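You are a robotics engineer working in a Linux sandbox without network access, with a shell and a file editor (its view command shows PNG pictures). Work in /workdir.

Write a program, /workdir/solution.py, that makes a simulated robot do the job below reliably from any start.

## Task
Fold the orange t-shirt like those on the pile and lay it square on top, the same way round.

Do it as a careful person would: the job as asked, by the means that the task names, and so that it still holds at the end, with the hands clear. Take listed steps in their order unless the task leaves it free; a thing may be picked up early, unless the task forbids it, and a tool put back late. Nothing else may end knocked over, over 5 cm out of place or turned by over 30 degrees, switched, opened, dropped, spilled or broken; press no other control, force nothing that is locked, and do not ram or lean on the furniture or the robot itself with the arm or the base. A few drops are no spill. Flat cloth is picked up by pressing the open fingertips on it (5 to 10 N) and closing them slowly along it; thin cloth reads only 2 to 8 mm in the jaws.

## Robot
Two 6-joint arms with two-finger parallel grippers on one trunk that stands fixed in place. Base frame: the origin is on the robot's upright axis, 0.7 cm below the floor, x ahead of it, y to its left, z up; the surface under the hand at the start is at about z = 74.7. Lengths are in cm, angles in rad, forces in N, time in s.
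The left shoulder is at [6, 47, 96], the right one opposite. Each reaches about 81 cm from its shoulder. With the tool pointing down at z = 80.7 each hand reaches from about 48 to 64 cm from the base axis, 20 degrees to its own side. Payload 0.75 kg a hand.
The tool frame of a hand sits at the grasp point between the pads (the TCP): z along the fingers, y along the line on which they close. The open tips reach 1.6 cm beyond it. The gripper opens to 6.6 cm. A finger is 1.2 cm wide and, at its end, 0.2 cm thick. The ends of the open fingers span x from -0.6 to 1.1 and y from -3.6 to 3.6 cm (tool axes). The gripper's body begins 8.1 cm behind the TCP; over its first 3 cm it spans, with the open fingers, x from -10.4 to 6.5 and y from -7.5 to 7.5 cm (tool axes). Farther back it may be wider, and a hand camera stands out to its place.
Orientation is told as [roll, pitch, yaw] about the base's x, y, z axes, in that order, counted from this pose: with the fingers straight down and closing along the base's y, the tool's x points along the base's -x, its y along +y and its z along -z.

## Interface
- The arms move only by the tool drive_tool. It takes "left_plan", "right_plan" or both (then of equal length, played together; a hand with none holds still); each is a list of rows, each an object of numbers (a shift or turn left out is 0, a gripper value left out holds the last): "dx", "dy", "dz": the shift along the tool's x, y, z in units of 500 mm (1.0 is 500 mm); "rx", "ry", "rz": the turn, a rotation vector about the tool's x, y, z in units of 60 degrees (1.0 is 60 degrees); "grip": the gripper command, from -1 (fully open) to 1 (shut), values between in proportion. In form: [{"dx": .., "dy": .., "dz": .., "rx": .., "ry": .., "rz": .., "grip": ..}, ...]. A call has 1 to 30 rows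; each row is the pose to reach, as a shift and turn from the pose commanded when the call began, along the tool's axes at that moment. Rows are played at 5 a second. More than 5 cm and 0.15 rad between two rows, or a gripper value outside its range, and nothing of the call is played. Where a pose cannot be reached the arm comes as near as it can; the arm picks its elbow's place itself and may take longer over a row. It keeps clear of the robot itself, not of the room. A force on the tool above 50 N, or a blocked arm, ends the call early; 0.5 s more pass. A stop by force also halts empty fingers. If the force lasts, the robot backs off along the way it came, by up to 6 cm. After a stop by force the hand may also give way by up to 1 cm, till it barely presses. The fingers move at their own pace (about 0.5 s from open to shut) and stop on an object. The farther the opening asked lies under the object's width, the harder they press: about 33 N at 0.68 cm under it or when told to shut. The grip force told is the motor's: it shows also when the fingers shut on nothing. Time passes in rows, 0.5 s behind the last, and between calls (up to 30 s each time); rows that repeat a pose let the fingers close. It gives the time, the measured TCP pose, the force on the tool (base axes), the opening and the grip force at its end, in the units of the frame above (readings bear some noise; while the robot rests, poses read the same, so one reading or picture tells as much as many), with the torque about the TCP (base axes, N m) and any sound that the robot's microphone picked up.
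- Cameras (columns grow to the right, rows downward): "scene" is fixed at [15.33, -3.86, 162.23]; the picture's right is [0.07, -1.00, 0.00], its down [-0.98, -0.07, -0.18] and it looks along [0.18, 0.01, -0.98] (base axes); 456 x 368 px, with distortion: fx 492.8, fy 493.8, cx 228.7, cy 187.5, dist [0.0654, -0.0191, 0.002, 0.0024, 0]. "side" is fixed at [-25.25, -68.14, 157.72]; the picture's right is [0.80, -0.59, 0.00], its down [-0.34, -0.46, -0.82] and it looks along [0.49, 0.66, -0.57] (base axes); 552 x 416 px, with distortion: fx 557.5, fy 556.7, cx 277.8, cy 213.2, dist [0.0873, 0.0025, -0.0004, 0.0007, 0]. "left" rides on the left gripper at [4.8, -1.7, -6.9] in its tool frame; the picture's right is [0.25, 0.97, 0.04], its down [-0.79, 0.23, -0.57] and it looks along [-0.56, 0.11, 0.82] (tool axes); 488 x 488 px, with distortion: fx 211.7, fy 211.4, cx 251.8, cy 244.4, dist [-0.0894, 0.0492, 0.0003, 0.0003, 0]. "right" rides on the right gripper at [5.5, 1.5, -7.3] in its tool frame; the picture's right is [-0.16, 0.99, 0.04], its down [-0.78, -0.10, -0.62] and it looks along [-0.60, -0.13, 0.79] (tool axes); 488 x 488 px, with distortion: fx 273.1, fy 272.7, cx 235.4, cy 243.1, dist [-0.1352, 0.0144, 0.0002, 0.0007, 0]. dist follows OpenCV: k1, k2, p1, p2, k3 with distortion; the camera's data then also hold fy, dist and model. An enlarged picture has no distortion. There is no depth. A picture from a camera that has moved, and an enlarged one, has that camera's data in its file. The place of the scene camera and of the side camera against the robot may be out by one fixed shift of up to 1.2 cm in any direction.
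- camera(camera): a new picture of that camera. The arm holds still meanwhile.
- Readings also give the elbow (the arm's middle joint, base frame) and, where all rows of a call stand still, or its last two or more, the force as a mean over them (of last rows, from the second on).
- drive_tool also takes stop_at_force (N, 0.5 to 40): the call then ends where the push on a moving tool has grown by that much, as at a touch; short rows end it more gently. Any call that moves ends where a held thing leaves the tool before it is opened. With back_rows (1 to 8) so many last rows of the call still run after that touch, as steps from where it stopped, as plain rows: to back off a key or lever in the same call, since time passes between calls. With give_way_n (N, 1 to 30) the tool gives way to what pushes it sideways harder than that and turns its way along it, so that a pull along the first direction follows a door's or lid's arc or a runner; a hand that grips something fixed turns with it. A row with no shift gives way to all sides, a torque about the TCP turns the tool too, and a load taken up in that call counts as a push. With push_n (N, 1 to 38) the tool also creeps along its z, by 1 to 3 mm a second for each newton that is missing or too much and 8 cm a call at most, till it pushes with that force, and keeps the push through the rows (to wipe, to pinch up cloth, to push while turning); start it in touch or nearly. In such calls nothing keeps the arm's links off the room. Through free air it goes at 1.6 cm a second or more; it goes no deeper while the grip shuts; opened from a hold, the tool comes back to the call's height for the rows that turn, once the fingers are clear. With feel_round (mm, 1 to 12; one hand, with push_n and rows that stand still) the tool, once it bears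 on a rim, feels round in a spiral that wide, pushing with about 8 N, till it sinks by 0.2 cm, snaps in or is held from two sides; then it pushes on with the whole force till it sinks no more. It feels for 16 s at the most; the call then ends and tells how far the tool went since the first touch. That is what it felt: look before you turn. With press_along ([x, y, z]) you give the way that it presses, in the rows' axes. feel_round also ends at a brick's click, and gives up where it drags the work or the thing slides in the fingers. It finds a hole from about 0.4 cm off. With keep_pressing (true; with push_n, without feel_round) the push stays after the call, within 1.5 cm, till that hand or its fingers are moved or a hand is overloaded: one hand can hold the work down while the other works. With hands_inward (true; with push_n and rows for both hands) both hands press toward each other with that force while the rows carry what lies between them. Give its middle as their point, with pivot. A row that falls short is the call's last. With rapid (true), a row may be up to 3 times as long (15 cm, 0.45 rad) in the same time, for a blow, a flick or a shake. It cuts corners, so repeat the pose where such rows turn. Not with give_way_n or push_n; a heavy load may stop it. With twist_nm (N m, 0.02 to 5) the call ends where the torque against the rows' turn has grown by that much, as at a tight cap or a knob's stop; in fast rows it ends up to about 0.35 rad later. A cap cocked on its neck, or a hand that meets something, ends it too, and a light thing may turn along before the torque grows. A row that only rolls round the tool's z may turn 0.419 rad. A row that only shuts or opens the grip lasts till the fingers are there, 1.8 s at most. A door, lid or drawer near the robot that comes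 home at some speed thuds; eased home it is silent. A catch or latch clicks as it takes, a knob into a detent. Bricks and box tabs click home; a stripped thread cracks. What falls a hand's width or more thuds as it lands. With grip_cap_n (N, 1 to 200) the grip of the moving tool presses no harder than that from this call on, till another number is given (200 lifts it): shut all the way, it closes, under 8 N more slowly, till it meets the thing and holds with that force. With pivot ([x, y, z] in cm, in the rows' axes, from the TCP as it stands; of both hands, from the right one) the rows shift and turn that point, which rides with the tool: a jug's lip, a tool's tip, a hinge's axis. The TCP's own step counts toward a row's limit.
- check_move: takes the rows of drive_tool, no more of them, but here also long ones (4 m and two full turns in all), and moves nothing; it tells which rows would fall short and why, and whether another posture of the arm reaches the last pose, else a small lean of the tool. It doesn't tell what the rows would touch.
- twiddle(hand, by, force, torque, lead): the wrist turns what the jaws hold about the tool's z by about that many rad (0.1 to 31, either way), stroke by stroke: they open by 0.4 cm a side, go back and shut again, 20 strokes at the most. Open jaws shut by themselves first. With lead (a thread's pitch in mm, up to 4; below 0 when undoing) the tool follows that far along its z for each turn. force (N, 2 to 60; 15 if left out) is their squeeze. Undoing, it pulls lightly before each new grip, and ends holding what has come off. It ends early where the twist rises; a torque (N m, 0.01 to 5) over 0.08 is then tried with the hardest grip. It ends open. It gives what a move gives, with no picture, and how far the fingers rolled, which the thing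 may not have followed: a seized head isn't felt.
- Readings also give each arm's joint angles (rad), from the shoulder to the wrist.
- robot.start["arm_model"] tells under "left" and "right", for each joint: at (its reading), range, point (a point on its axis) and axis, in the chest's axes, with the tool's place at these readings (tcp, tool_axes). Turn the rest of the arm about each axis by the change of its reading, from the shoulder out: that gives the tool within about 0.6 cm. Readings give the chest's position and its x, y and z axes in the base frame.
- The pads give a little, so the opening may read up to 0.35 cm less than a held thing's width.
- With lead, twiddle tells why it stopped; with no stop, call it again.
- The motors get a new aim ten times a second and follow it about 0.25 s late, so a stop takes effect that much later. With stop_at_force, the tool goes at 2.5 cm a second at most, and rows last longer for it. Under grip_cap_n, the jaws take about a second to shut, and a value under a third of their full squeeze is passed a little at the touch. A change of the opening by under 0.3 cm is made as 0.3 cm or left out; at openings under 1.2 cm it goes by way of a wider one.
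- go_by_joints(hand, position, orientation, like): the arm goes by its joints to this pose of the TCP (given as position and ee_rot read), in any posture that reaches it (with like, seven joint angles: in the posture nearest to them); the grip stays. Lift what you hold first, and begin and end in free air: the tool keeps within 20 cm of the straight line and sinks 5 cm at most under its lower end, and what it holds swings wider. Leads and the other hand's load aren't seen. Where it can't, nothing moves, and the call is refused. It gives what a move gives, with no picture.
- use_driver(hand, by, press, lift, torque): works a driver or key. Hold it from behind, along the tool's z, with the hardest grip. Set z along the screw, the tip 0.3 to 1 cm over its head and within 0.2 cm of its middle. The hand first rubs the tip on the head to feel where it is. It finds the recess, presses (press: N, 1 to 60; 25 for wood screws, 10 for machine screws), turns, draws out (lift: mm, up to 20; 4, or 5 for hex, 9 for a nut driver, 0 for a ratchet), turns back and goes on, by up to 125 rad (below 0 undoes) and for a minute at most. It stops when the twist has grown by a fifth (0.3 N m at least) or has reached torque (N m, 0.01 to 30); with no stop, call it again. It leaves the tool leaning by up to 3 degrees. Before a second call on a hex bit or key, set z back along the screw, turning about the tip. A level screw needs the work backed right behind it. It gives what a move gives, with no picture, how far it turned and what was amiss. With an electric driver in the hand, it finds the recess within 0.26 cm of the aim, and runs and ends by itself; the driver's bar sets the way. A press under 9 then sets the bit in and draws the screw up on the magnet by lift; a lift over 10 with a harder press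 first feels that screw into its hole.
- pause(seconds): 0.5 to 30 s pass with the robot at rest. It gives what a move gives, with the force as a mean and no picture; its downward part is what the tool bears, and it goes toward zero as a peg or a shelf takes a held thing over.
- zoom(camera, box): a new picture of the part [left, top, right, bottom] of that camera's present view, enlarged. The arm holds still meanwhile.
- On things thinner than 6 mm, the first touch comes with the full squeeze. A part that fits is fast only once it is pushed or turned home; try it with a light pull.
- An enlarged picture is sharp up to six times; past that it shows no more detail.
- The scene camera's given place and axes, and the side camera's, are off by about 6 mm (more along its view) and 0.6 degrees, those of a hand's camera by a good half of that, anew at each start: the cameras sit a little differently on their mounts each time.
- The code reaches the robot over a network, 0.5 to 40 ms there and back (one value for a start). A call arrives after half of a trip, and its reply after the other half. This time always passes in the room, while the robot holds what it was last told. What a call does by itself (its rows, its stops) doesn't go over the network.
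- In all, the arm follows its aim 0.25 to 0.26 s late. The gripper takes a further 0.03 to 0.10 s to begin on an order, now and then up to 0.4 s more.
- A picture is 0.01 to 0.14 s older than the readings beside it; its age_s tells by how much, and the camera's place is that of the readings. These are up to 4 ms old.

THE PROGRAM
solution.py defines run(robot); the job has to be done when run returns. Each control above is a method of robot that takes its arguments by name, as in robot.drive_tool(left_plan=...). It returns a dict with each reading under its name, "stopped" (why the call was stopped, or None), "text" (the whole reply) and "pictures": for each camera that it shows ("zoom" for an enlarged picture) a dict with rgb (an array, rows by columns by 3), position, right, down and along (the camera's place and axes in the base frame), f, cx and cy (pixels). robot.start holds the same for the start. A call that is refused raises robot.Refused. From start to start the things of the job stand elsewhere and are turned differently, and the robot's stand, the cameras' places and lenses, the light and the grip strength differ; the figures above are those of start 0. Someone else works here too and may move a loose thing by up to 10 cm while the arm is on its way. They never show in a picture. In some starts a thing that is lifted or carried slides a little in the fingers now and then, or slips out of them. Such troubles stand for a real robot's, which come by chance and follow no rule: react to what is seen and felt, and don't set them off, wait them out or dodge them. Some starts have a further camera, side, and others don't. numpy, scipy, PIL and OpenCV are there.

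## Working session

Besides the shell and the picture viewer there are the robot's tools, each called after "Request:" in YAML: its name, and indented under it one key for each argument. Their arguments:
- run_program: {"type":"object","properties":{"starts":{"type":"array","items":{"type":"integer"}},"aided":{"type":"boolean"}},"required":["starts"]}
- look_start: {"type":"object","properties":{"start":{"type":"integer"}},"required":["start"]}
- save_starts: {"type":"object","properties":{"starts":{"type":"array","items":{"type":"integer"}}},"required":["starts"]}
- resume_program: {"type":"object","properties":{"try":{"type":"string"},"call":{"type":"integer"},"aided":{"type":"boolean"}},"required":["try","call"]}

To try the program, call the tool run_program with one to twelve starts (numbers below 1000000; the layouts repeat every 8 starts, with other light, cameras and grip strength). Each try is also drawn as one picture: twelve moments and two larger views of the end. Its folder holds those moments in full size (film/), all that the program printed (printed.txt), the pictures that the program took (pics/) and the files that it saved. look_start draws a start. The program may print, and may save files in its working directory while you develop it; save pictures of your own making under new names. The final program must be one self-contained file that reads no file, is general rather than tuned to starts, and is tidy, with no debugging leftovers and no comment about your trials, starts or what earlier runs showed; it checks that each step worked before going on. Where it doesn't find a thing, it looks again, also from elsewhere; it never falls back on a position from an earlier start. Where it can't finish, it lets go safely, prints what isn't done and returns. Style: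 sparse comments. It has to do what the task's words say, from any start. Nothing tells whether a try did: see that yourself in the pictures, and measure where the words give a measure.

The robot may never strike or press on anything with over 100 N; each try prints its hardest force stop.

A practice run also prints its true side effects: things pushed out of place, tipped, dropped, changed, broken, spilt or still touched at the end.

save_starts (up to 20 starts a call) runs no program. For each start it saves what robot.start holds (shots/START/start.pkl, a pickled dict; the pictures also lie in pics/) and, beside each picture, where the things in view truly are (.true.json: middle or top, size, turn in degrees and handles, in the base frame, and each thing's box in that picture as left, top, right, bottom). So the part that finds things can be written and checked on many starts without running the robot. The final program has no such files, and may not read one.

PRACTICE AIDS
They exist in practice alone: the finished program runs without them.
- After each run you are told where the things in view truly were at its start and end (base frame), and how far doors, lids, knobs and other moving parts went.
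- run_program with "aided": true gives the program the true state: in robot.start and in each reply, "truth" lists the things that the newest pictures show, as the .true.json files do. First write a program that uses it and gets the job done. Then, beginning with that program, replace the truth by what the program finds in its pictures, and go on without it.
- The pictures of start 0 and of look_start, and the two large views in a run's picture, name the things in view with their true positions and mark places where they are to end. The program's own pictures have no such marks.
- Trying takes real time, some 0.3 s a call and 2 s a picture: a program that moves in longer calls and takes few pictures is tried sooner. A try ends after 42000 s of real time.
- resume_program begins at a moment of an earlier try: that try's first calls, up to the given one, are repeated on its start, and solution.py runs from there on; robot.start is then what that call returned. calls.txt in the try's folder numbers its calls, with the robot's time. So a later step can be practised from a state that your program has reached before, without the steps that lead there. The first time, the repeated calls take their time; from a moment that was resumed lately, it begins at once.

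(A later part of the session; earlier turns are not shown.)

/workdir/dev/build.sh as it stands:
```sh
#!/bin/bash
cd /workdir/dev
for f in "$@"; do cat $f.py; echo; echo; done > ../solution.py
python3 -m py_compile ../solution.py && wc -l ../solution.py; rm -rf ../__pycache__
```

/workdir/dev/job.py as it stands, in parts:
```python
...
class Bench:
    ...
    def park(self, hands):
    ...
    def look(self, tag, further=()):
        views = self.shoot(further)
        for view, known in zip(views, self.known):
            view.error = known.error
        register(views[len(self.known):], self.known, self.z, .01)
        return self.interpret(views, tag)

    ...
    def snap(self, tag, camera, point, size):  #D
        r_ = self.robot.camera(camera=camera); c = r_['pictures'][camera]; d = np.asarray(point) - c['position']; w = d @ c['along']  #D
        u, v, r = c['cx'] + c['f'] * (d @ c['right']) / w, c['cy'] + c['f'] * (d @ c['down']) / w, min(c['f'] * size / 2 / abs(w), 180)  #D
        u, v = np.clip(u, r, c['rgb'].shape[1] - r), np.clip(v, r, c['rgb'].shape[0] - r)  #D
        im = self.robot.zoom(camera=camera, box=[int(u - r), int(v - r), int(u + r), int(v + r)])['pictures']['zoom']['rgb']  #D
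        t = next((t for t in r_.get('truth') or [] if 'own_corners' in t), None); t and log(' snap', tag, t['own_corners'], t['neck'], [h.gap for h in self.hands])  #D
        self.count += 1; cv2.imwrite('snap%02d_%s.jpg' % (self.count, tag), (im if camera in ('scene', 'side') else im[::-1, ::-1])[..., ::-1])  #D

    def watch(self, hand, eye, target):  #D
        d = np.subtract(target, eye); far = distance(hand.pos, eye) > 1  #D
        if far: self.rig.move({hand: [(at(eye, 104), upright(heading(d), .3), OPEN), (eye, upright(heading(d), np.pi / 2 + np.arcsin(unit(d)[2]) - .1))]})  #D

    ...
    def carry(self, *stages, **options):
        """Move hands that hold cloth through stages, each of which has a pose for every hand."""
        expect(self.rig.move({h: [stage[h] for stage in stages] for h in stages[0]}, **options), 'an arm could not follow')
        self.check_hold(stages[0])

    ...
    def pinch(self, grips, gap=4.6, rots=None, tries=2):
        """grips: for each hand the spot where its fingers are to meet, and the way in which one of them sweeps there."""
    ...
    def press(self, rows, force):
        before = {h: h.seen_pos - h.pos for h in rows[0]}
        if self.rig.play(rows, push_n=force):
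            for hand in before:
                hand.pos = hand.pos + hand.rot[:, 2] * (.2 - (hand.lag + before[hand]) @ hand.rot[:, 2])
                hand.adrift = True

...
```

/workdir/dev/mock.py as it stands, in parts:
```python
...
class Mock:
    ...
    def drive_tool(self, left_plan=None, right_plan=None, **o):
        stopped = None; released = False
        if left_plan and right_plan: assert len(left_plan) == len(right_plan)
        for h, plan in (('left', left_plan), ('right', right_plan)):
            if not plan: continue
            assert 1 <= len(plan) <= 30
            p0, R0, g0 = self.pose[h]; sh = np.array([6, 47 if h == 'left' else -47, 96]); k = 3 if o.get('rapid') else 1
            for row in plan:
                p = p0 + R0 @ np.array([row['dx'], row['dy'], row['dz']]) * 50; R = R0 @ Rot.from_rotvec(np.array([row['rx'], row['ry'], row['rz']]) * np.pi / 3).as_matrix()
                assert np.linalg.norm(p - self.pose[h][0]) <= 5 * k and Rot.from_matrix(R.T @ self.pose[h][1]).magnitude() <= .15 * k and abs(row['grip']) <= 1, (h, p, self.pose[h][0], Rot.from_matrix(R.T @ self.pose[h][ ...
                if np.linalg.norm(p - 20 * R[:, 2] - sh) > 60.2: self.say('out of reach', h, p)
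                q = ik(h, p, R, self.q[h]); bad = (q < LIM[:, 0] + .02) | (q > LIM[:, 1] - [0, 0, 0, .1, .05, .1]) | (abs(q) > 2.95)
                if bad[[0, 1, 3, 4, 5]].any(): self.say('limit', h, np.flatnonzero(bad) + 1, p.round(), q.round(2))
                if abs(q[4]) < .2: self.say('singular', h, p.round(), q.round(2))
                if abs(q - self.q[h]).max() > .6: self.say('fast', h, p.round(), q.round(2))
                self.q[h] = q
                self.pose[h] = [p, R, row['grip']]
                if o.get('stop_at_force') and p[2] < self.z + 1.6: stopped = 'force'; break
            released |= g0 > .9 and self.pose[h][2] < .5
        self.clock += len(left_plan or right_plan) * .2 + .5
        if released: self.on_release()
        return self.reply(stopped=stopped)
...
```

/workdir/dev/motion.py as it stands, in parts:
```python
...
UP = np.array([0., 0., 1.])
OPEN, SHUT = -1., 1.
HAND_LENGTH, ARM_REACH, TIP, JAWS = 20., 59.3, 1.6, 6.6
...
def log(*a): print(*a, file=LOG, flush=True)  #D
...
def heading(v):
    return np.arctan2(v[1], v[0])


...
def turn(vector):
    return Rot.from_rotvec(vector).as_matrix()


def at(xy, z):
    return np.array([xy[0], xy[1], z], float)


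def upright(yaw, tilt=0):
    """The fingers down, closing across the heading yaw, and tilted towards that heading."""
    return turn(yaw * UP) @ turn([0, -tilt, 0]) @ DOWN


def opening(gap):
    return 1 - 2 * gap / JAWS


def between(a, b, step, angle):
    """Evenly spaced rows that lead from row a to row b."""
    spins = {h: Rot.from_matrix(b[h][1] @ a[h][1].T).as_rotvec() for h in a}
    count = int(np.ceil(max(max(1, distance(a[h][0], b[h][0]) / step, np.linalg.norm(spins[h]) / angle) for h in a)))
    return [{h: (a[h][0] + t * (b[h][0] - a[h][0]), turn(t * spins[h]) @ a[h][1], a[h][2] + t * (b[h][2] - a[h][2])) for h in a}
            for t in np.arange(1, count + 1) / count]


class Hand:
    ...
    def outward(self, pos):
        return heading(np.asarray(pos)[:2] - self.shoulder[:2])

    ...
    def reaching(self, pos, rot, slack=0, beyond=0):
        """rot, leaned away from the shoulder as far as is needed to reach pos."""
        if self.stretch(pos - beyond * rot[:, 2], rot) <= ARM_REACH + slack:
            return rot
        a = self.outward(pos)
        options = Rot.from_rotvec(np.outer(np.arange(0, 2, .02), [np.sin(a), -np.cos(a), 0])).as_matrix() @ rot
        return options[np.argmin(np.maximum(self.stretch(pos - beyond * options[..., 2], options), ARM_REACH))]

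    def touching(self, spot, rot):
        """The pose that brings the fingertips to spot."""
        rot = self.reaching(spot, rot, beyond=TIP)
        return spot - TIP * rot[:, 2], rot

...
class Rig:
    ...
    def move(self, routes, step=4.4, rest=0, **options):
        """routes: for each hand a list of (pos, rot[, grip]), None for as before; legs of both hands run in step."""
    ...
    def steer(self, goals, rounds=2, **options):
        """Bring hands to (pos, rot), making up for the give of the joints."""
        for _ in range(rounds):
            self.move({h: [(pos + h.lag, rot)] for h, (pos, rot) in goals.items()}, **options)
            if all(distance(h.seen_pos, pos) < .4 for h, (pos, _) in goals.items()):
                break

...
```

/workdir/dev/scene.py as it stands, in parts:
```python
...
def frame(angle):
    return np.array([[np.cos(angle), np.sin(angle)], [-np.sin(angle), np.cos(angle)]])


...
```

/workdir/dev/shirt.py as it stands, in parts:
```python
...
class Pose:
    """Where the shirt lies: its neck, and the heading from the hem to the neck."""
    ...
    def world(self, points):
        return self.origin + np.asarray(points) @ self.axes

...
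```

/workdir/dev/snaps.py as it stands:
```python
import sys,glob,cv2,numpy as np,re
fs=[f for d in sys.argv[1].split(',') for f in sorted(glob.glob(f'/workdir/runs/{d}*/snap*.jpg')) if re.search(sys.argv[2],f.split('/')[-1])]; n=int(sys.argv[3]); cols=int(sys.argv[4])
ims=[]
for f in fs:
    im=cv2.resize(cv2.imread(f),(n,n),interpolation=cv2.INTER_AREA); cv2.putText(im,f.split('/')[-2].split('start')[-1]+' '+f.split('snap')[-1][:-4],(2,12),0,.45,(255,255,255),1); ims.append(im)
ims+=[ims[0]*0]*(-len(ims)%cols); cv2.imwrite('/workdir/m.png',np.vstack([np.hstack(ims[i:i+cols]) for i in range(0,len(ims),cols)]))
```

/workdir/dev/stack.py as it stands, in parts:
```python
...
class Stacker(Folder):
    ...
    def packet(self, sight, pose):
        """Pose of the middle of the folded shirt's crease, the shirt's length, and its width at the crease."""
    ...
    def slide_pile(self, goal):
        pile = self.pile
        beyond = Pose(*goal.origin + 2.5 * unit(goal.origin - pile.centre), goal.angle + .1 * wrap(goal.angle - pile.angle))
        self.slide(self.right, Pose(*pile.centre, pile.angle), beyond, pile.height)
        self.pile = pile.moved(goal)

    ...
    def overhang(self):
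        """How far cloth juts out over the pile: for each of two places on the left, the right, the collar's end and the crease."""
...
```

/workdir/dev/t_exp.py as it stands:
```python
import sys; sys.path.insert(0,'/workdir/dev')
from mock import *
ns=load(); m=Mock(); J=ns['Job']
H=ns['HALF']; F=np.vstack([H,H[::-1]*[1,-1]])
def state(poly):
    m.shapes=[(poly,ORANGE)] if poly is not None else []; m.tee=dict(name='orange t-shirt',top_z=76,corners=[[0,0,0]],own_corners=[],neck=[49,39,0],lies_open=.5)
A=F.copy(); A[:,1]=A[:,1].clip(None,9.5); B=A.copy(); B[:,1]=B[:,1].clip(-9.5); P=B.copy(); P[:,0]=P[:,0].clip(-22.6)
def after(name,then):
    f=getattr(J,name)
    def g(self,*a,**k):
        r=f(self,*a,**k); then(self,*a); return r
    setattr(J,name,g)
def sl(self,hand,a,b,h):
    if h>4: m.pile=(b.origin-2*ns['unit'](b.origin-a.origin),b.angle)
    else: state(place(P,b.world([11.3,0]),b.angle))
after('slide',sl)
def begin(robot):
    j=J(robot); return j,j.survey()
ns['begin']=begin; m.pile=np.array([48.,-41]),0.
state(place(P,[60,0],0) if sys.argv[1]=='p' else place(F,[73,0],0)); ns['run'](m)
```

View /workdir/m.png

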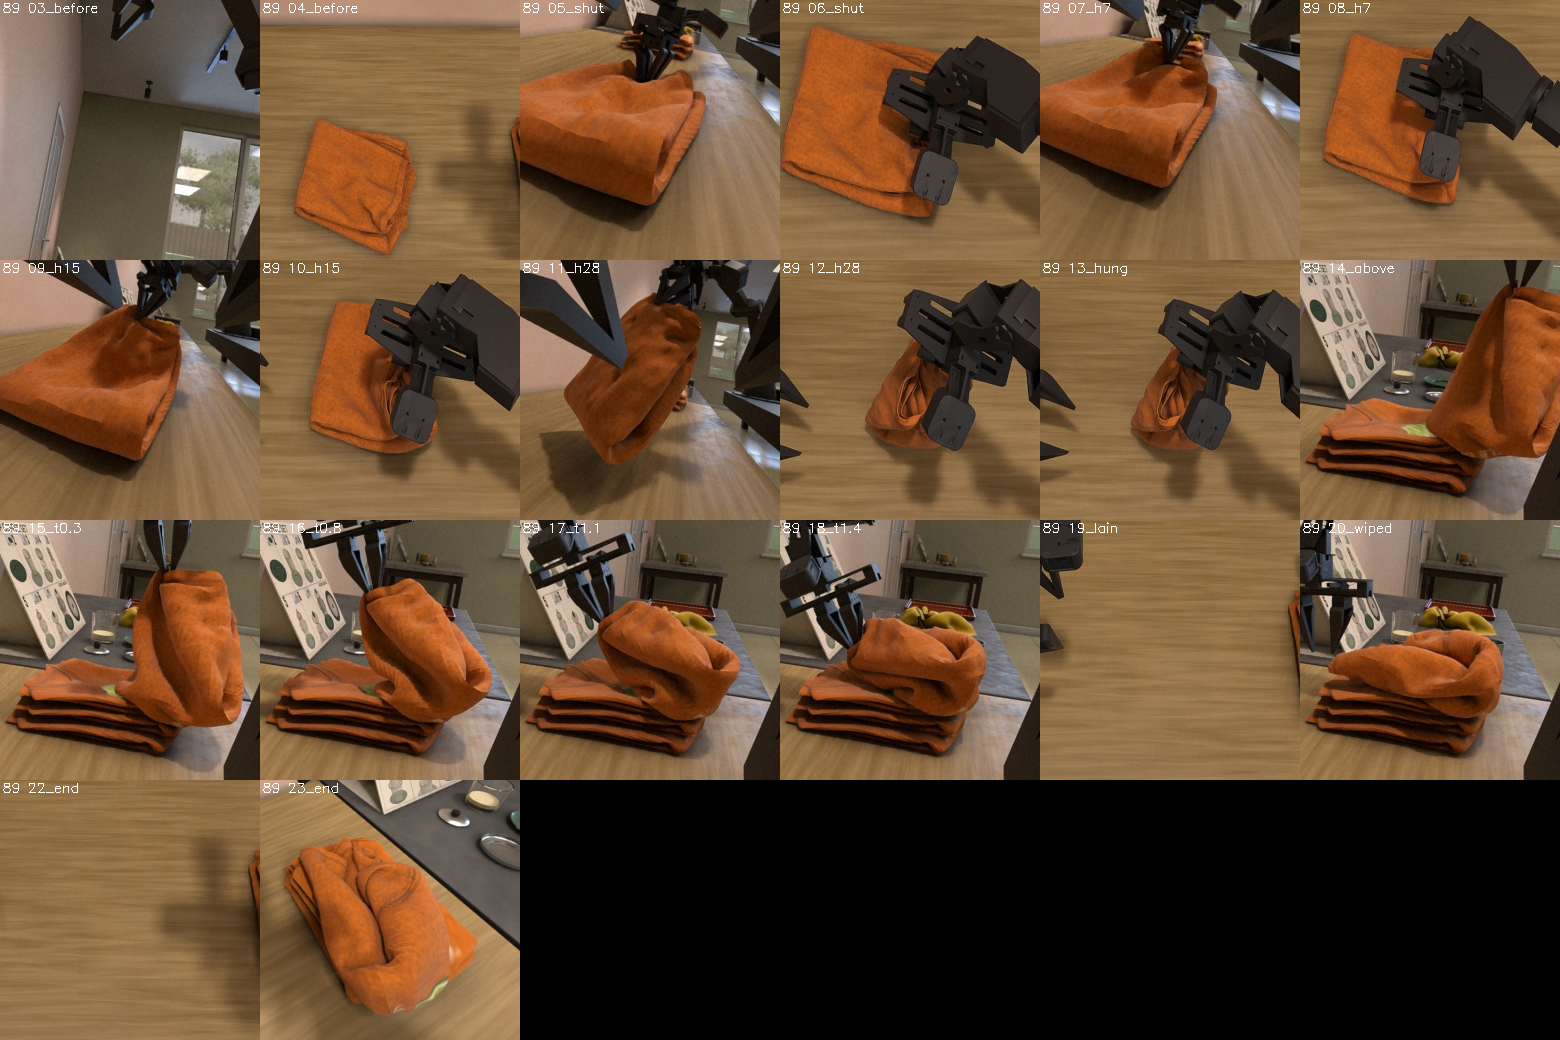

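```bash
cd /workdir/dev; grep "^LOOK 16" ../runs/041_start89/log.txt | awk '{print $NF}'; cat > exp.py <<'F'
def main(robot):
    job, sight = begin(robot); L, R = job.hands; rig = job.rig; z = job.z
    crease, length, width = job.packet(sight, Pose(0, 0, 0))
    def twist(hand, start, end, spin, height):
        yaw = hand.outward(end) - spin / 2
        a, b, c = ({hand: (at(p, z + height + TIP), upright(t), OPEN)} for p, t in ((start, yaw), (end, yaw), (end, yaw + spin)))
        pos, rot = a[hand][:2]
        rig.move({hand: [(pos + 12 * UP, rot, OPEN), (pos + 3.5 * UP, rot)]}, rest=1)
        rig.steer({hand: (pos + .5 * UP, rot)})
        offset = hand.pos - pos - 1.2 * UP
        rows = [row[hand] for row in [a] * 3 + between(a, b, 4, .1)] + [(b[hand][0], upright(yaw + t * spin), OPEN) for t in (*np.linspace(0, 1.08, 11), 1.08, 1)]
        job.press([{hand: (pos + offset, hand.reaching(pos + offset, rot, .3), OPEN)} for pos, rot, _ in rows], 3)
        rig.move({hand: [(hand.pos - at(hand.lag, -3), None), (hand.pos - at(hand.lag, -12), None)]}, step=2)
    twist(L, crease.world([length / 2, 0]), (40.5, 13), np.pi, 2.2)
    job.slide_pile(Pose(42, -11, 0))
    crease, length, width = job.packet(job.look('turned'), Pose(0, 0, np.pi))
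    way = -crease.axes[0]; facing = heading(way); pile = job.pile; span = 11
    def held(xy, height, facing, lean=0, span=span):
        across = at(frame(facing)[1], 0)
        return {h: h.touching(at(xy, z + height) + h.side * span / 2 * across, turn(-lean * across) @ upright(facing + 1.45 * h.side, -.2)) for h in job.hands}
    def see(tag, size=36, cams=('scene', 'left')): [job.snap(tag, c, (L.fingertips + R.fingertips) / 2 - 4 * UP, size) for c in cams]
    spot = crease.world([length - 6.5, 0])
    job.snap('before', 'scene', at(crease.world([12, 0]), z), 36)
    job.pinch({h: (spot + h.side * span / 2 * frame(facing)[1], way) for h in job.hands}, 6.5, {h: r for h, (_, r) in held(spot, 0, facing, .15).items()}, tries=1)
    see('shut')
    for d, h in ((2, 7), (7, 15), (8, 29)):
        job.carry(held(spot + d * way, h, facing, 0, span + .7), step=2); see('h%d' % h)
    drop = length - 6.5
    def over(a, h, lean=0): return held(pile.centre + a * pile.axes[0], pile.height + h, pile.angle, lean, span + .7)
    a0 = 1.5 - length / 2
    job.carry(over(a0, drop + 6), step=2.5)
    rig.steer(over(a0, drop + 1.5), step=2, rest=1); see('above')
    for t in (.35, .8, 1.15, 1.42):
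        rig.steer(over(a0 + (drop - 1.3) * np.sin(t), (drop - 1) * np.cos(t) + t * .5), 1, step=1.5); see('t%.1f' % t, cams=('scene',))
    see('lain')
    rig.move({h: [(None, None, opening(3)), (h.pos + at(7 * pile.axes[0], .5), None)] for h in job.hands}, step=1)
    see('wiped')
    rig.move({h: [(h.pos + 10 * UP, None)] for h in job.hands})
    job.covered = True
    job.overhang(); [job.snap('end', c, at(pile.centre, z + 7), 32) for c in ('scene', 'right', 'left')]
    job.park([R]); job.watch(L, (46, 20, 88), at(pile.centre, z + 6)); job.snap('end', 'left', at(pile.centre, z + 6), 32)
F
./build.sh motion vision scene shirt job unfold fold stack main known shim exp; sed -i 's/magnitude() <= .15 \* k and/magnitude() <= (.419 if np.allclose(p, self.pose[h][0], atol=1e-6) and np.allclose(R[:, 2], self.pose[h][1][:, 2], atol=1e-6) else .15 * k) and/' mock.py; sed -i "s/^ns\['begin'\]=begin/f0=J.look\ndef lk(self,tag,*a):\n    if tag=='turned': state(place(P,[29,13],np.pi))\n    return f0(self,tag,*a)\nJ.look=lk\nns['begin']=begin/" t_exp.py; python3 t_exp.py p | grep -v snap; tail -3 /tmp/mock/log.txt
```

```text
2082
1519 ../solution.py
^^^^^^^^^^^^^^^^^^^^^^^^^^^^^^^^^^^^^^^^^^^^^^^^^^^^^^^^^^^
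AssertionError: ('left', array([46.44,  3.3 , 77.3 ]), array([48.41,  0.06, 77.3 ]), 0.2)

AssertionError: ('left', array([46.44,  3.3 , 77.3 ]), array([48.41,  0.06, 77.3 ]), 0.2)

real 12.943214654922485
```

```bash
cd /workdir/dev; sed -i 's/between(a, b, 4, .1)/between(a, b, 2.2, .1)/' exp.py; ./build.sh motion vision scene shirt job unfold fold stack main known shim exp;  python3 t_exp.py p | grep -v snap; tail -3 /tmp/mock/log.txt
```

```text
1519 ../solution.py
  l t93.0 (0s) cmd [46. 20. 88.] err [-0.  0.  0.] F [0. 0. 0.] gap 6.60 
 snap end [] [49, 39, 0] [6.6, 6.6]
real 25.5220890045166
```

Request:
resume_program:
  try: "041_start89"
  call: 342
  aided: true

```text
start 89: the program ran to its end; ended at 468 s after 145 calls; force stops 0; side effects: tee pile was pushed out of place; picture: runs/043_start89/film.png
truly, at the start (base frame, cm): orange t-shirt middle [43.9, 1.9, 77.3], its own corners (two of the hem, then the upper outer ends) [[42.5, -13.1, 75.9], [45.7, -8.1, 75.0], [44.4, -4.9, 74.8], [36.4, 12.9, 74.8]], the middle of its top edge [54.6, 3.9, 75.9], 23% lying open; folded orange t-shirt middle [48.4, -26.4, 79.7]; folded orange t-shirt middle [48.0, -26.9, 77.6]; folded orange t-shirt middle [48.8, -26.7, 75.7]
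truly, at the end (base frame, cm): orange t-shirt middle [43.2, -9.6, 81.5], its own corners (two of the hem, then the upper outer ends) [[53.7, -12.2, 81.5], [50.7, -13.1, 81.3], [41.2, -11.2, 80.4], [44.5, -7.6, 80.4]], the middle of its top edge [53.7, -12.2, 82.1], 27% lying open; folded orange t-shirt middle [43.1, -11.8, 79.1]; folded orange t-shirt middle [43.6, -11.2, 75.5]; folded orange t-shirt middle [43.0, -11.9, 77.2]
```

```bash
cd /workdir/dev; cat > lg.sh <<'F'
#!/bin/bash
grep -v " 1[12][0-9]\.\] err\|^ snap\|^start keys\|^VAR" /workdir/runs/$1*/log.txt | cut -c1-${2:-200}
F
chmod +x lg.sh; ./lg.sh 043; python3 snaps.py 043 . 260 6
```

```text
  l t369.6 (1s) cmd [ 37.5  20.  120. ] err [ 0.1 -0.  -0.7] F [-6.7  6.  -7.1] gap 6.56 
  r t369.6 (1s) cmd [ 37.5 -20.  120. ] err [ 0.2 -0.  -0.7] F [-7.2 -7.4 -8.4] gap 6.58 
pile [ 47.21 -41.8 ] -3 [22.33 20.12  4.72]
LOOK 1 survey area 459 [[56.0, -0.5, 77.0], [56.6, 1.0, 75.9], [49.5, 1.0, 76.3], [47.3, -1.2, 77.2]] [59.9, -0.6, 75.1] 0.27 real 16
 slabs [[48.0, -42.5], [47.8, -42.2], [48.3, -41.1]]
packet [48.03  0.39] -3.0643010650300253 size 23.8 20.3 fill 0.95 [[10.8, 11.9, 11.9, 11.8, 11.7, 11.8, 12.1, 10.7], [-11.4, -11.7, -11.8, -11.8, -11.8, -11.9, -12.1, -12.2]] [[9.8, 9.9, 10.2, 10.3, 1
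  l t381.5 (4s) cmd [48.1  0.6 82.2] err [-0.   0.5 -0.9] F [-1.8  2.   1.5] gap 6.56 
  l t382.3 (3s) cmd [48.1  0.1 80.1] err [-0.2  0.8 -1.2] F [-8.7 10.5  1.6] gap 6.56 
  l t383.0 (7s) cmd [48.3 -0.2 80.4] err [-0.1  0.7 -1.3] F [-5.2  5.   1.6] gap 6.56 
  l t388.2 (75s) cmd [40.7 12.2 79.2] err [ 0.   0.  -1.9] F [-0.5 -0.1  6. ] gap 6.54 {'push_n': 3}
  l t390.1 (17s) cmd [40.7 12.2 90.3] err [-0.4  0.4 -2.8] F [ 0.8 -0.5 -3.6] gap 6.56 
  r t392.7 (1s) cmd [ 47.2 -41.8  84.7] err [-0.2 -0.1 -0.2] F [2.  0.8 3.6] gap 6.58 
  r t393.4 (1s) cmd [ 47.4 -41.7  82. ] err [-0.2 -0.1 -0.2] F [ 1.5 -0.2  2.7] gap 6.58 
  r t398.4 (15s) cmd [41.8 -8.4 80.8] err [ 0.5 -1.3 -1.3] F [ -4.5 -10.9   5.9] gap 6.57 {'push_n': 4}
  r t400.3 (6s) cmd [42.3 -9.7 91.4] err [-0.5 -0.4 -2. ] F [-1.5 -0.4 -3.4] gap 6.58 
  l t410.2 (1s) cmd [ 37.5  20.  120. ] err [ 0.2  0.1 -0.6] F [-5.9  7.5 -7.6] gap 6.56 
  r t410.2 (1s) cmd [ 37.5 -20.  120. ] err [ 0.2  0.  -0.8] F [-7.3 -7.3 -9.3] gap 6.58 
pile [ 42.51 -11.2 ] -5 [22.08 19.69  4.93]
LOOK 2 turned area 481 [[33.4, 13.8, 75.2], [32.8, 12.4, 75.9], [39.5, 11.1, 76.1], [41.9, 12.9, 77.4]] [29.8, 14.8, 75.2] 0.27 real 161
 slabs [[43.1, -11.7], [43.0, -11.9], [43.6, -11.1]]
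packet [41.35 11.69] 163.58885172518134 size 24.5 20.5 fill 0.96 [[11.3, 12.1, 12.1, 12.0, 12.2, 12.4, 12.5, 11.1], [-12.4, -12.6, -12.3, -12.0, -12.1, -12.0, -12.1, -12.0]] [[10.4, 10.4, 10.5, 10.6, 
pinch left [37.16 18.06] -16 [-9. 10. 65.]
pinch right [34.05  7.51] -16 [  9.  10. -98.]
  l t417.8 (2s) cmd [32.2 20.7 81.1] err [-0.3  0.1 -0.3] F [-0.5 -0.8  2.5] gap 6.56 
  r t417.8 (2s) cmd [28.5  8.  81.1] err [ 0.  -0.2 -0.6] F [1.1 2.3 2.5] gap 6.58 
  l t418.5 (4s) cmd [34.4 19.8 78.1] err [-0.8  0.4 -0.5] F [-3.5  2.1  2. ] gap 6.56 
  r t418.5 (4s) cmd [30.4  7.9 78.4] err [-0.3 -0.8 -1.1] F [ -4.9 -11.2   1.2] gap 6.57 
  l t419.8 (11s) cmd [34.9 19.5 78.3] err [-0.6  0.4 -0.6] F [-3.5  3.9  1.6] gap 6.25 
  r t419.8 (11s) cmd [30.7  8.4 78.9] err [-0.4 -0.6 -1.3] F [ -5.  -11.6   1.7] gap 6.58 
  l t422.9 (53s) cmd [37.8 18.3 77.8] err [-0.4 -0.5 -0.8] F [-5.8  0.7  9.5] gap 0.72 {'push_n': 6}
  r t422.9 (53s) cmd [33.9  7.9 78.4] err [-0.7  0.6 -1.8] F [-4.8 -7.2  9.6] gap 0.78 {'push_n': 6}
  l t424.5 (37s) cmd [39.3 18.1 83.5] err [-1.1 -0.  -1.9] F [-0.2 -2.5 -5. ] gap 0.69 
  r t424.5 (37s) cmd [35.8  6.3 83.5] err [-0.6 -0.4 -3.6] F [-1.7 -0.7 -3.2] gap 0.68 
  l t426.5 (22s) cmd [44.1 16.7 91.5] err [-0.8 -0.2 -1.2] F [-7.   3.1 -2. ] gap 0.69 
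  r t426.5 (22s) cmd [40.5  4.8 91.5] err [-0.3 -0.1 -3.6] F [-1.5 -0.1 -2.8] gap 0.68 
  l t429.0 (23s) cmd [ 45.1  16.4 105.5] err [-0.4 -0.2 -1.2] F [-10.2   4.5  -4.1] gap 0.69 
  r t429.0 (23s) cmd [ 41.3   4.2 105.3] err [ 0.1  0.3 -3.8] F [ 2.6  5.6 -1.1] gap 0.68 
  l t431.7 (28s) cmd [ 32.3  -3.9 105.4] err [-0.2  0.2 -1.3] F [-5.8 11.1 -5.7] gap 0.68 
  r t431.7 (28s) cmd [ 31.3 -16.3 105.4] err [ 0.2  0.5 -1.9] F [4.1 6.4 2.4] gap 0.67 
  l t432.8 (12s) cmd [ 32.6  -4.1 102.2] err [-0.  -0.  -0.9] F [ 0.4 -1.6  2.6] gap 0.68 
  r t432.8 (12s) cmd [ 31.1 -16.8 102.8] err [ 0.1  0.3 -1.8] F [5.8 6.3 1.3] gap 0.67 
  l t433.8 (12s) cmd [ 32.5  -4.  101.8] err [-0.  -0.  -1.1] F [ 0.5 -1.1  2. ] gap 0.68 
  r t433.8 (12s) cmd [ 31.2 -16.6 102.7] err [-0.   0.2 -1.8] F [2.6 2.9 0.3] gap 0.67 
  l t435.5 (19s) cmd [38.1 -4.4 98.6] err [-0.6 -0.1 -1.4] F [-6.1  8.7 -2. ] gap 0.68 
  r t435.5 (19s) cmd [ 37.  -17.   99.4] err [-0.3 -0.1 -1.7] F [-6.  -2.9 -1.7] gap 0.67 
  l t437.4 (32s) cmd [44.7 -4.8 94.9] err [-0.6  0.  -1.6] F [-9.   9.3 -2.1] gap 0.68 
  r t437.4 (32s) cmd [ 43.5 -17.4  95.4] err [-0.4 -0.1 -1.7] F [-7.4 -4.4 -0.6] gap 0.67 
  l t438.8 (30s) cmd [47.9 -5.2 90.4] err [-0.6  0.1 -1.5] F [-6.8  6.1  0.9] gap 0.68 
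  r t438.8 (30s) cmd [ 46.9 -17.7  90.6] err [-0.5 -0.1 -1.7] F [-7.1 -2.9 -0.7] gap 0.67 
  l t440.2 (36s) cmd [49.1 -5.3 86.1] err [-0.7  0.1 -1.6] F [-8.2  9.8  0.8] gap 0.68 
  r t440.2 (36s) cmd [ 48.2 -17.8  86.4] err [-0.6 -0.1 -1.7] F [-7.3 -4.   1.4] gap 0.67 
  l t443.0 (31s) cmd [56.1 -6.  86.6] err [-0.6  0.2 -1.8] F [-7.7  6.6  1.7] gap 2.98 
  r t443.0 (31s) cmd [ 55.1 -18.5  86.9] err [-0.5  0.  -2. ] F [-12.3  -5.2   0. ] gap 2.97 
  l t444.4 (11s) cmd [56.1 -6.  96.6] err [-0.5 -0.  -4.2] F [ 1.1 -2.1 -4.3] gap 2.98 
  r t444.4 (11s) cmd [ 55.1 -18.5  96.9] err [-0.2  0.2 -3.4] F [-1.6 -2.1 -3.3] gap 2.97 
  l t455.1 (1s) cmd [ 37.5  20.  120. ] err [ 0.1  0.  -0.7] F [-6.7  6.3 -7.4] gap 6.57 
  r t455.1 (1s) cmd [ 37.5 -20.  120. ] err [ 0.1 -0.  -0.7] F [-7.9 -7.3 -9.1] gap 6.59 
follow 0.685404339250493 22.82346062244985 19.672613945217662 8.027096263895283
LOOK 22 top area 18 [[53.7, -12.2, 81.5], [50.7, -13.1, 81.3], [41.2, -11.2, 80.4], [44.5, -7.6, 80.4]] [53.7, -12.2, 82.1] 0.27 real 581
 slabs [[43.1, -11.8], [43.0, -11.9], [43.6, -11.2]]
 true [[-10.7, -5.5], [11.3, -6.7], [14.3, 8.1], [-8.4, 12.6]] pile [[-9.0, -9.4], [9.1, -9.3], [11.5, 9.0], [-9.6, 8.6]] neck [10.59  0.61] thick 4.9
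overhang [[2.3, 3.2], [0.6, -0.2], [2.9, 1.6], [-2.2, 0.4]] lime [[-3.5, 3.1], [-3.7, 2.9], [-3.7, 3.3], [-3.7, 3.0], [-3.7, 3.2]]
  l t467.5 (3s) cmd [46. 20. 88.] err [-0.3 -0.1 -0.6] F [0.6 0.1 1.2] gap 6.57 
real 591.0317316055298
```

View /workdir/m.png

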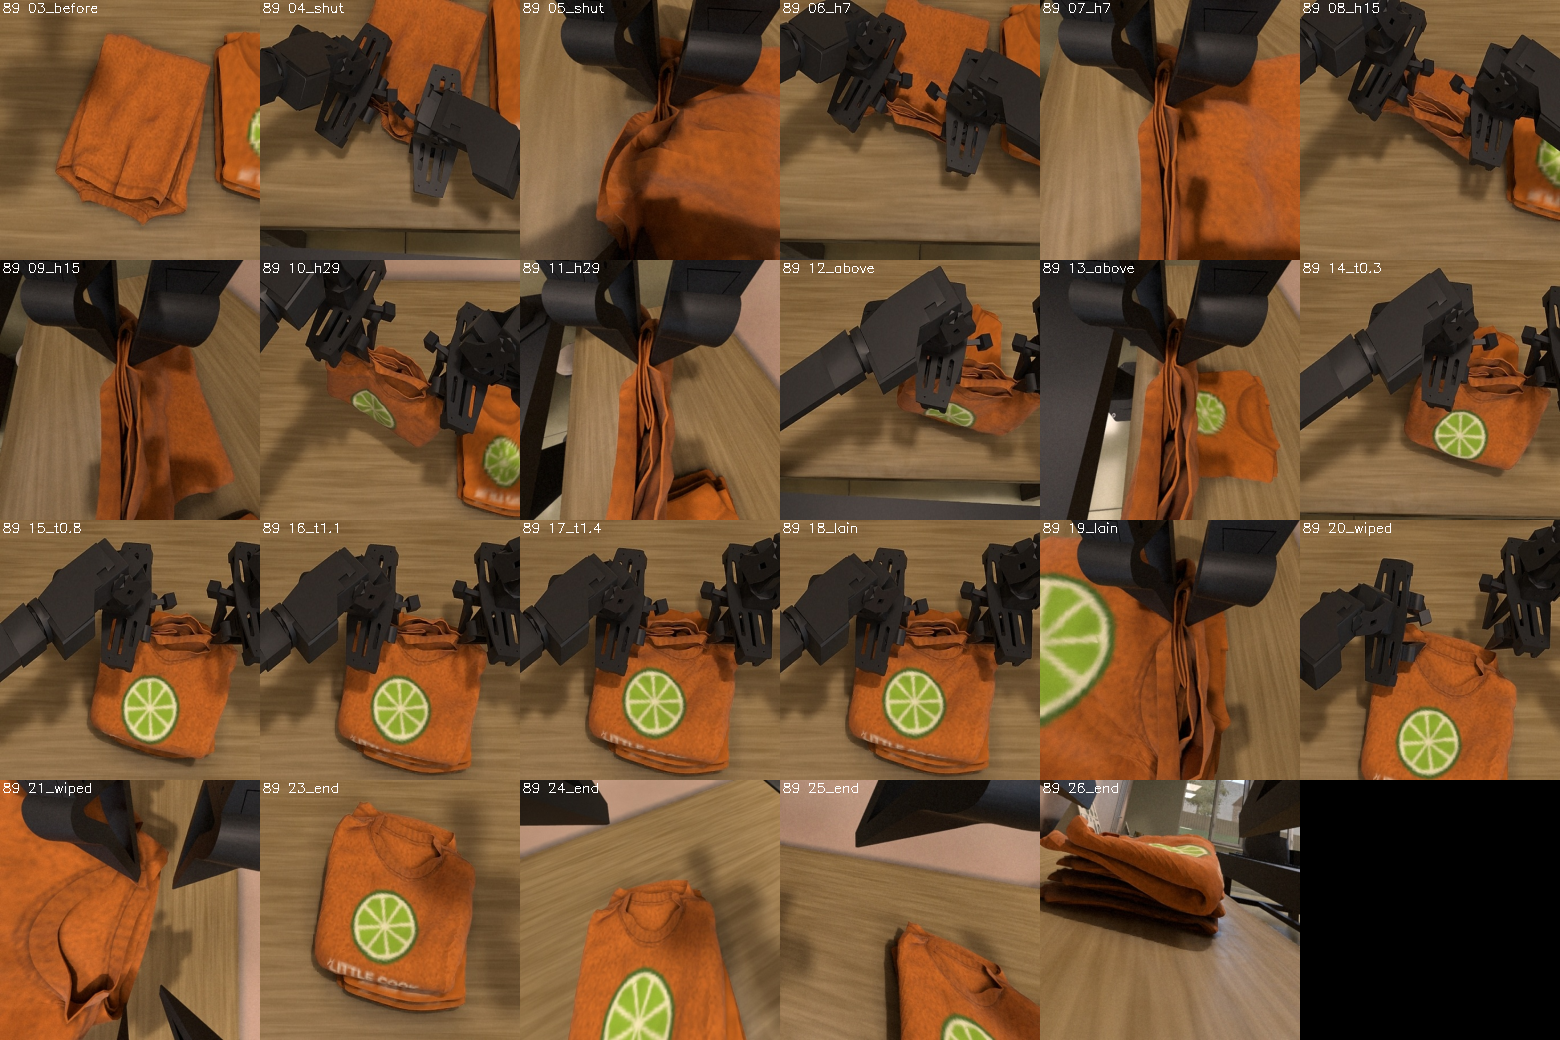

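```bash
cd /workdir/dev; for k in 89 95 83 84; do echo == $k; sed -n '/^LOOK [0-9]* top/,$p' ../runs/041_start$k/log.txt | grep -v " 1[12][0-9]\. *\] err\|^ snap\|^LOOK" | cut -c1-210 | { [ $k -gt 85 ] && cat || grep -v "^  "; }; done
```

```text
== 89
 slabs [[42.1, -7.7], [42.1, -7.9]]
 true [[-14.7, -3.7], [3.5, -15.4], [13.9, 9.4], [-7.6, 11.7]] pile [[-11.3, -6.5], [6.1, -11.5], [13.6, 5.3], [-6.5, 11.1]] neck [11.49 -7.04] thick 3.5
overhang [[4.4, 1.2], [3.3, 0.9], [2.1, 1.8], [1.5, 2.2]] lime [[-2.3, -0.6], [-2.4, -0.5], [-2.2, -1.1], [-2.3, -0.4], [-2.1, -1.1]]
push [43.49 -5.79] 12 to [ 45.99 -21.  ] 0 fingers [0.24 9.6 ] -90 12 [10, -1]
  l t457.6 (4s) cmd [40.9  7.4 80.8] err [-0.5  0.1 -0.5] F [ 0.5 -0.7  2.6] gap 6.60 
  l t458.4 (2s) cmd [41.4  7.3 78.3] err [-0.8  0.4 -0.9] F [-4.   3.5  2.4] gap 6.60 
  l t459.2 (2s) cmd [41.8  7.  78.7] err [-0.8  0.3 -0.9] F [-4.8  4.6  1.2] gap 6.60 
  l t461.9 (47s) cmd [45.7 -9.1 78.4] err [-0.1  0.4 -1. ] F [1.6 0.6 1.9] gap 6.59 
  l t462.6 (12s) cmd [45.8 -9.6 78.6] err [-0.1  0.7 -1.4] F [-8.9 10.9  4.1] gap 6.59 
  l t463.4 (11s) cmd [45.8 -9.9 78.9] err [ 0.   0.9 -1.5] F [-9.8 10.7  2.4] gap 6.59 
  l t465.1 (28s) cmd [45.7 -5.4 94.9] err [-0.5  0.2 -3.3] F [ 0.9 -0.5 -3.1] gap 6.60 
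follow 0.6718061674008811 21.93212482219318 19.316948451301297 8.42487744423401
pile [ 45.14 -17.68] 4 [22.   19.2   5.05]
 slabs [[43.9, -19.4], [43.9, -19.5], [44.6, -18.8]]
 true [[-14.7, -4.0], [3.7, -15.2], [13.8, 9.4], [-7.6, 11.5]] pile [[-11.4, -6.5], [6.5, -11.3], [13.6, 5.6], [-6.6, 10.9]] neck [11.61 -6.99] thick 3.5
push [ 45.14 -17.68] 4 to [ 47.81 -26.25] -34 fingers [-0.92  9.6 ] -90 8 [2, -1]
  l t484.5 (5s) cmd [43.2 -4.4 80.8] err [-0.5  0.1 -0.8] F [-1.7  2.2  2.1] gap 6.60 
  l t485.2 (2s) cmd [43.7 -4.5 78.6] err [-0.8  0.4 -1.3] F [-7.8  8.6  2.1] gap 6.60 
  l t486.0 (3s) cmd [44.  -4.8 79.1] err [-0.8  0.3 -1.3] F [-8.7 10.2  1.8] gap 6.60 
  l t487.6 (21s) cmd [45.1 -9.6 78.7] err [-0.3  0.2 -1.1] F [-0.4 -0.4  2. ] gap 6.59 
  l t488.4 (14s) cmd [45.5 -9.8 78.5] err [-0.6  0.4 -1.4] F [-9.5 10.2  4. ] gap 6.60 
  l t489.1 (20s) cmd [ 45.7 -10.   78.8] err [-0.6  0.4 -1.5] F [-10.1  10.9   4.6] gap 6.59 
  l t490.7 (22s) cmd [45.2 -6.1 94.8] err [-0.3  0.2 -3.3] F [ 0.5 -0.6 -3.5] gap 6.60 
follow 0.6396807297605474 21.857369570891766 19.642176290158005 7.878012581528904
pile [ 45.69 -18.53] 3 [22.   19.2   5.05]
 slabs [[44.1, -20.0], [44.1, -20.1], [44.8, -19.4]]
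 true [[-14.8, -4.0], [3.7, -15.2], [13.9, 9.4], [-7.5, 11.5]] pile [[-11.4, -6.5], [6.5, -11.3], [13.5, 5.6], [-6.6, 10.9]] neck [11.61 -6.91] thick 3.5
push [ 45.69 -18.53] 3 to [ 47.81 -26.25] -34 fingers [-0.17  9.6 ] -90 7 [1, -1]
home [ 47.81 -26.25] -33.995041365976334
  l t507.6 (3s) cmd [ 41.  19. 130.] err [ 0.6 -0.4 -1.8] F [ 1.6 -0.3 -1.5] gap 6.60 
FAILED the pile is not back in its place
real 3090.396023750305
== 95
 slabs [[40.6, -7.3], [40.6, -8.5]]
 true [[-8.5, 7.2], [-8.2, -10.0], [13.0, -13.4], [11.2, 12.7]] pile [[-9.7, 9.0], [-8.5, -9.5], [8.9, -9.7], [8.5, 10.5]] neck [13.28  0.95] thick 2.7
overhang [[2.8, -0.8], [1.6, -0.1], [2.1, 3.2], [0.1, -0.2]] lime [[1.5, -0.6], [1.4, -0.9], [1.4, -0.3], [1.3, -0.3]]
push [40.9  -7.44] -1 to [ 43.1 -21. ] 0 fingers [-1.84 10.26] -90 11 [11, -1]
  l t811.4 (4s) cmd [39.3  6.7 79.2] err [-0.6  0.2 -0.5] F [ 1.8 -1.3  2.5] gap 6.60 
  l t812.1 (1s) cmd [39.9  6.5 76.7] err [-1.1  0.5 -1. ] F [-5.2  5.3  2. ] gap 6.60 
  l t812.8 (3s) cmd [40.4  6.1 77.2] err [-1.   0.4 -1.1] F [-6.   5.2  1.7] gap 6.60 
  l t815.8 (27s) cmd [ 41.3 -11.3  77. ] err [-0.2  0.4 -1. ] F [ 0.9 -2.2  1.8] gap 6.60 
  l t816.5 (7s) cmd [ 41.4 -11.7  77. ] err [-0.3  0.7 -1.3] F [-11.7  17.3   7. ] gap 6.60 
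  l t817.2 (8s) cmd [ 41.6 -12.   77.3] err [-0.2  0.8 -1.6] F [-10.6  14.3   3.7] gap 6.60 
  l t818.8 (14s) cmd [41.4 -7.7 93.3] err [-0.3  0.6 -3.2] F [-0.7  1.  -3.5] gap 6.60 
follow 0.6457597173144877 23.825639013060243 20.615662387796768 7.027427766753952
pile [ 43.35 -20.4 ] -5 [22.71 20.53  4.22]
 slabs [[42.4, -20.1], [42.4, -21.1]]
 true [[-8.8, 6.3], [-6.9, -10.7], [14.3, -11.9], [10.6, 12.3]] pile [[-10.3, 8.1], [-7.8, -10.2], [9.8, -8.6], [7.1, 10.9]] neck [13.16  2.14] thick 2.7
push [ 43.35 -20.4 ] -5 to [ 43.1  -45.07] 33 fingers [ 1.01 10.26] -90 18 [0, -1]
home [ 43.1  -45.07] 33.19000896079621
  l t836.3 (2s) cmd [ 41.  19. 130.] err [ 0.7 -0.6 -1.8] F [-0.6  0.8 -3.8] gap 6.60 
FAILED the pile is not back in its place
real 4555.443219661713
== 83
 slabs [[42.0, -6.1], [42.6, -7.1]]
 true [[-11.5, -10.5], [8.2, -12.5], [11.1, 9.1], [-11.3, 10.5]] pile [[-9.7, 8.9], [-8.6, -10.0], [11.7, -6.5], [11.2, 9.2]] neck [12.62 -2.02] thick 3.4
overhang [[1.5, 1.2], [2.2, 0.8], [1.7, 1.3], [1.5, 1.7]] lime [[-2.2, 0.6], [-2.2, 0.6], [-2.1, 0.3], [-2.1, 0.7]]
push [42.47 -6.41] -10 to [ 44.97 -21.  ] 0 fingers [-3.36 10.28] -90 11 [11, -1]
follow 0.6357913669064749 22.83461370652333 21.04303086858472 8.13950948456969
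pile [ 43.61 -20.53] -1 [21.37 20.55  4.39]
 slabs [[44.0, -19.9], [44.7, -20.5]]
 true [[-11.6, 10.3], [-11.6, -10.5], [8.1, -12.4], [11.0, 9.1]] pile [[-9.7, 8.6], [-8.7, -9.8], [11.7, -6.3], [11.2, 9.4]] neck [12.55 -2.1 ] thick 3.4
push [ 43.61 -20.53] -1 to [ 46.61 -44.62] -81 fingers [-6.58 10.05] -87 19 [2, 19]
follow 0.6617826617826618 21.741339941997023 21.45317432936359 6.971353927731342
pile [ 45.9  -46.14] -80 [21.37 20.55  4.39]
 slabs [[46.9, -45.2], [46.5, -46.0], [47.3, -46.8]]
 true [[-10.3, -11.8], [9.6, -11.6], [10.2, 10.1], [-11.2, 9.9]] pile [[-7.5, -10.8], [10.1, -8.2], [10.1, 10.5], [-10.3, 7.5]] neck [12.84 -0.88] thick 3.9
push [ 45.9  -46.14] -80 to [ 46.61 -44.62] -81 fingers [ 9.85 -7.34] 164 3 [-1, 3]
follow 0.6670467502850627 21.784092877639058 21.27360654561173 7.0117509478082285
pile [ 46.14 -44.7 ] -81 [21.37 20.55  4.39]
 slabs [[47.2, -44.0], [46.8, -44.8], [47.6, -45.5]]
 true [[-10.3, -11.9], [9.5, -11.6], [10.2, 10.1], [-11.4, 9.9]] pile [[-7.5, -10.9], [9.9, -8.0], [10.3, 10.5], [-10.4, 7.6]] neck [12.72 -0.9 ] thick 3.6
home [ 46.61 -44.62] -81.07287301353415
DONE
real 3111.3612406253815
== 84
 slabs [[41.3, -7.5], [41.6, -8.2]]
 true [[-11.1, -10.2], [11.3, -13.5], [10.9, 13.7], [-11.1, 7.8]] pile [[-9.1, 9.4], [-9.2, -9.0], [11.1, -7.3], [11.4, 8.3]] neck [13.58 -3.78] thick 3.2
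overhang [[4.3, 0.4], [3.6, 1.4], [1.7, 1.3], [0.6, 0.8]] lime [[-1.6, -0.9], [-1.2, -0.4], [-1.3, -1.1]]
push [41.06 -8.17] -6 to [ 41.06 -21.  ] 0 fingers [-1.01  9.71] -90 10 [10, -1]
follow 0.6336116910229646 22.65930621871958 19.918933936149703 8.018608734758537
pile [ 40.89 -20.61] 7 [22.15 19.43  4.77]
 slabs [[40.0, -21.3], [40.3, -21.8], [41.0, -21.2]]
 true [[-13.1, -7.2], [7.8, -15.7], [13.4, 10.5], [-8.0, 10.6]] pile [[-11.1, -6.3], [9.1, -9.6], [13.0, 5.5], [-6.4, 11.3]] neck [12.34 -6.74] thick 2.4
push [ 40.89 -20.61] 7 to [ 38.64 -38.35] 49 fingers [4.01 9.71] -90 14 [6, 14]
follow 0.5510204081632653 23.24525199445107 19.717119111068136 7.688361901254801
pile [ 40.85 -39.4 ] 32 [22.15 19.43  4.77]
 slabs [[39.0, -38.1], [39.5, -38.2], [39.6, -37.3]]
 true [[-11.0, 7.1], [-10.0, -11.3], [12.6, -12.4], [9.1, 14.3]] pile [[-9.9, 8.6], [-8.1, -9.9], [12.0, -6.0], [10.5, 9.5]] neck [13.96 -2.4 ] thick 2.9
push [ 40.85 -39.4 ] 32 to [ 38.64 -38.35] 49 fingers [ 9.28 -6.79] 148 3 [-1, 3]
follow 0.6175595238095238 22.71631570194284 19.844828275362843 7.163201905035287
pile [ 37.76 -38.96] 38 [22.15 19.43  4.77]
 slabs [[35.2, -37.7], [35.7, -37.8], [35.6, -36.8]]
 true [[-11.4, 6.2], [-8.8, -12.3], [13.5, -11.5], [8.1, 15.0]] pile [[-10.2, 8.0], [-7.6, -10.6], [10.0, -7.8], [9.8, 10.2]] neck [14.06 -1.34] thick 2.9
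home [ 38.64 -38.35] 48.827636167473614
DONE
real 4254.863849878311
```

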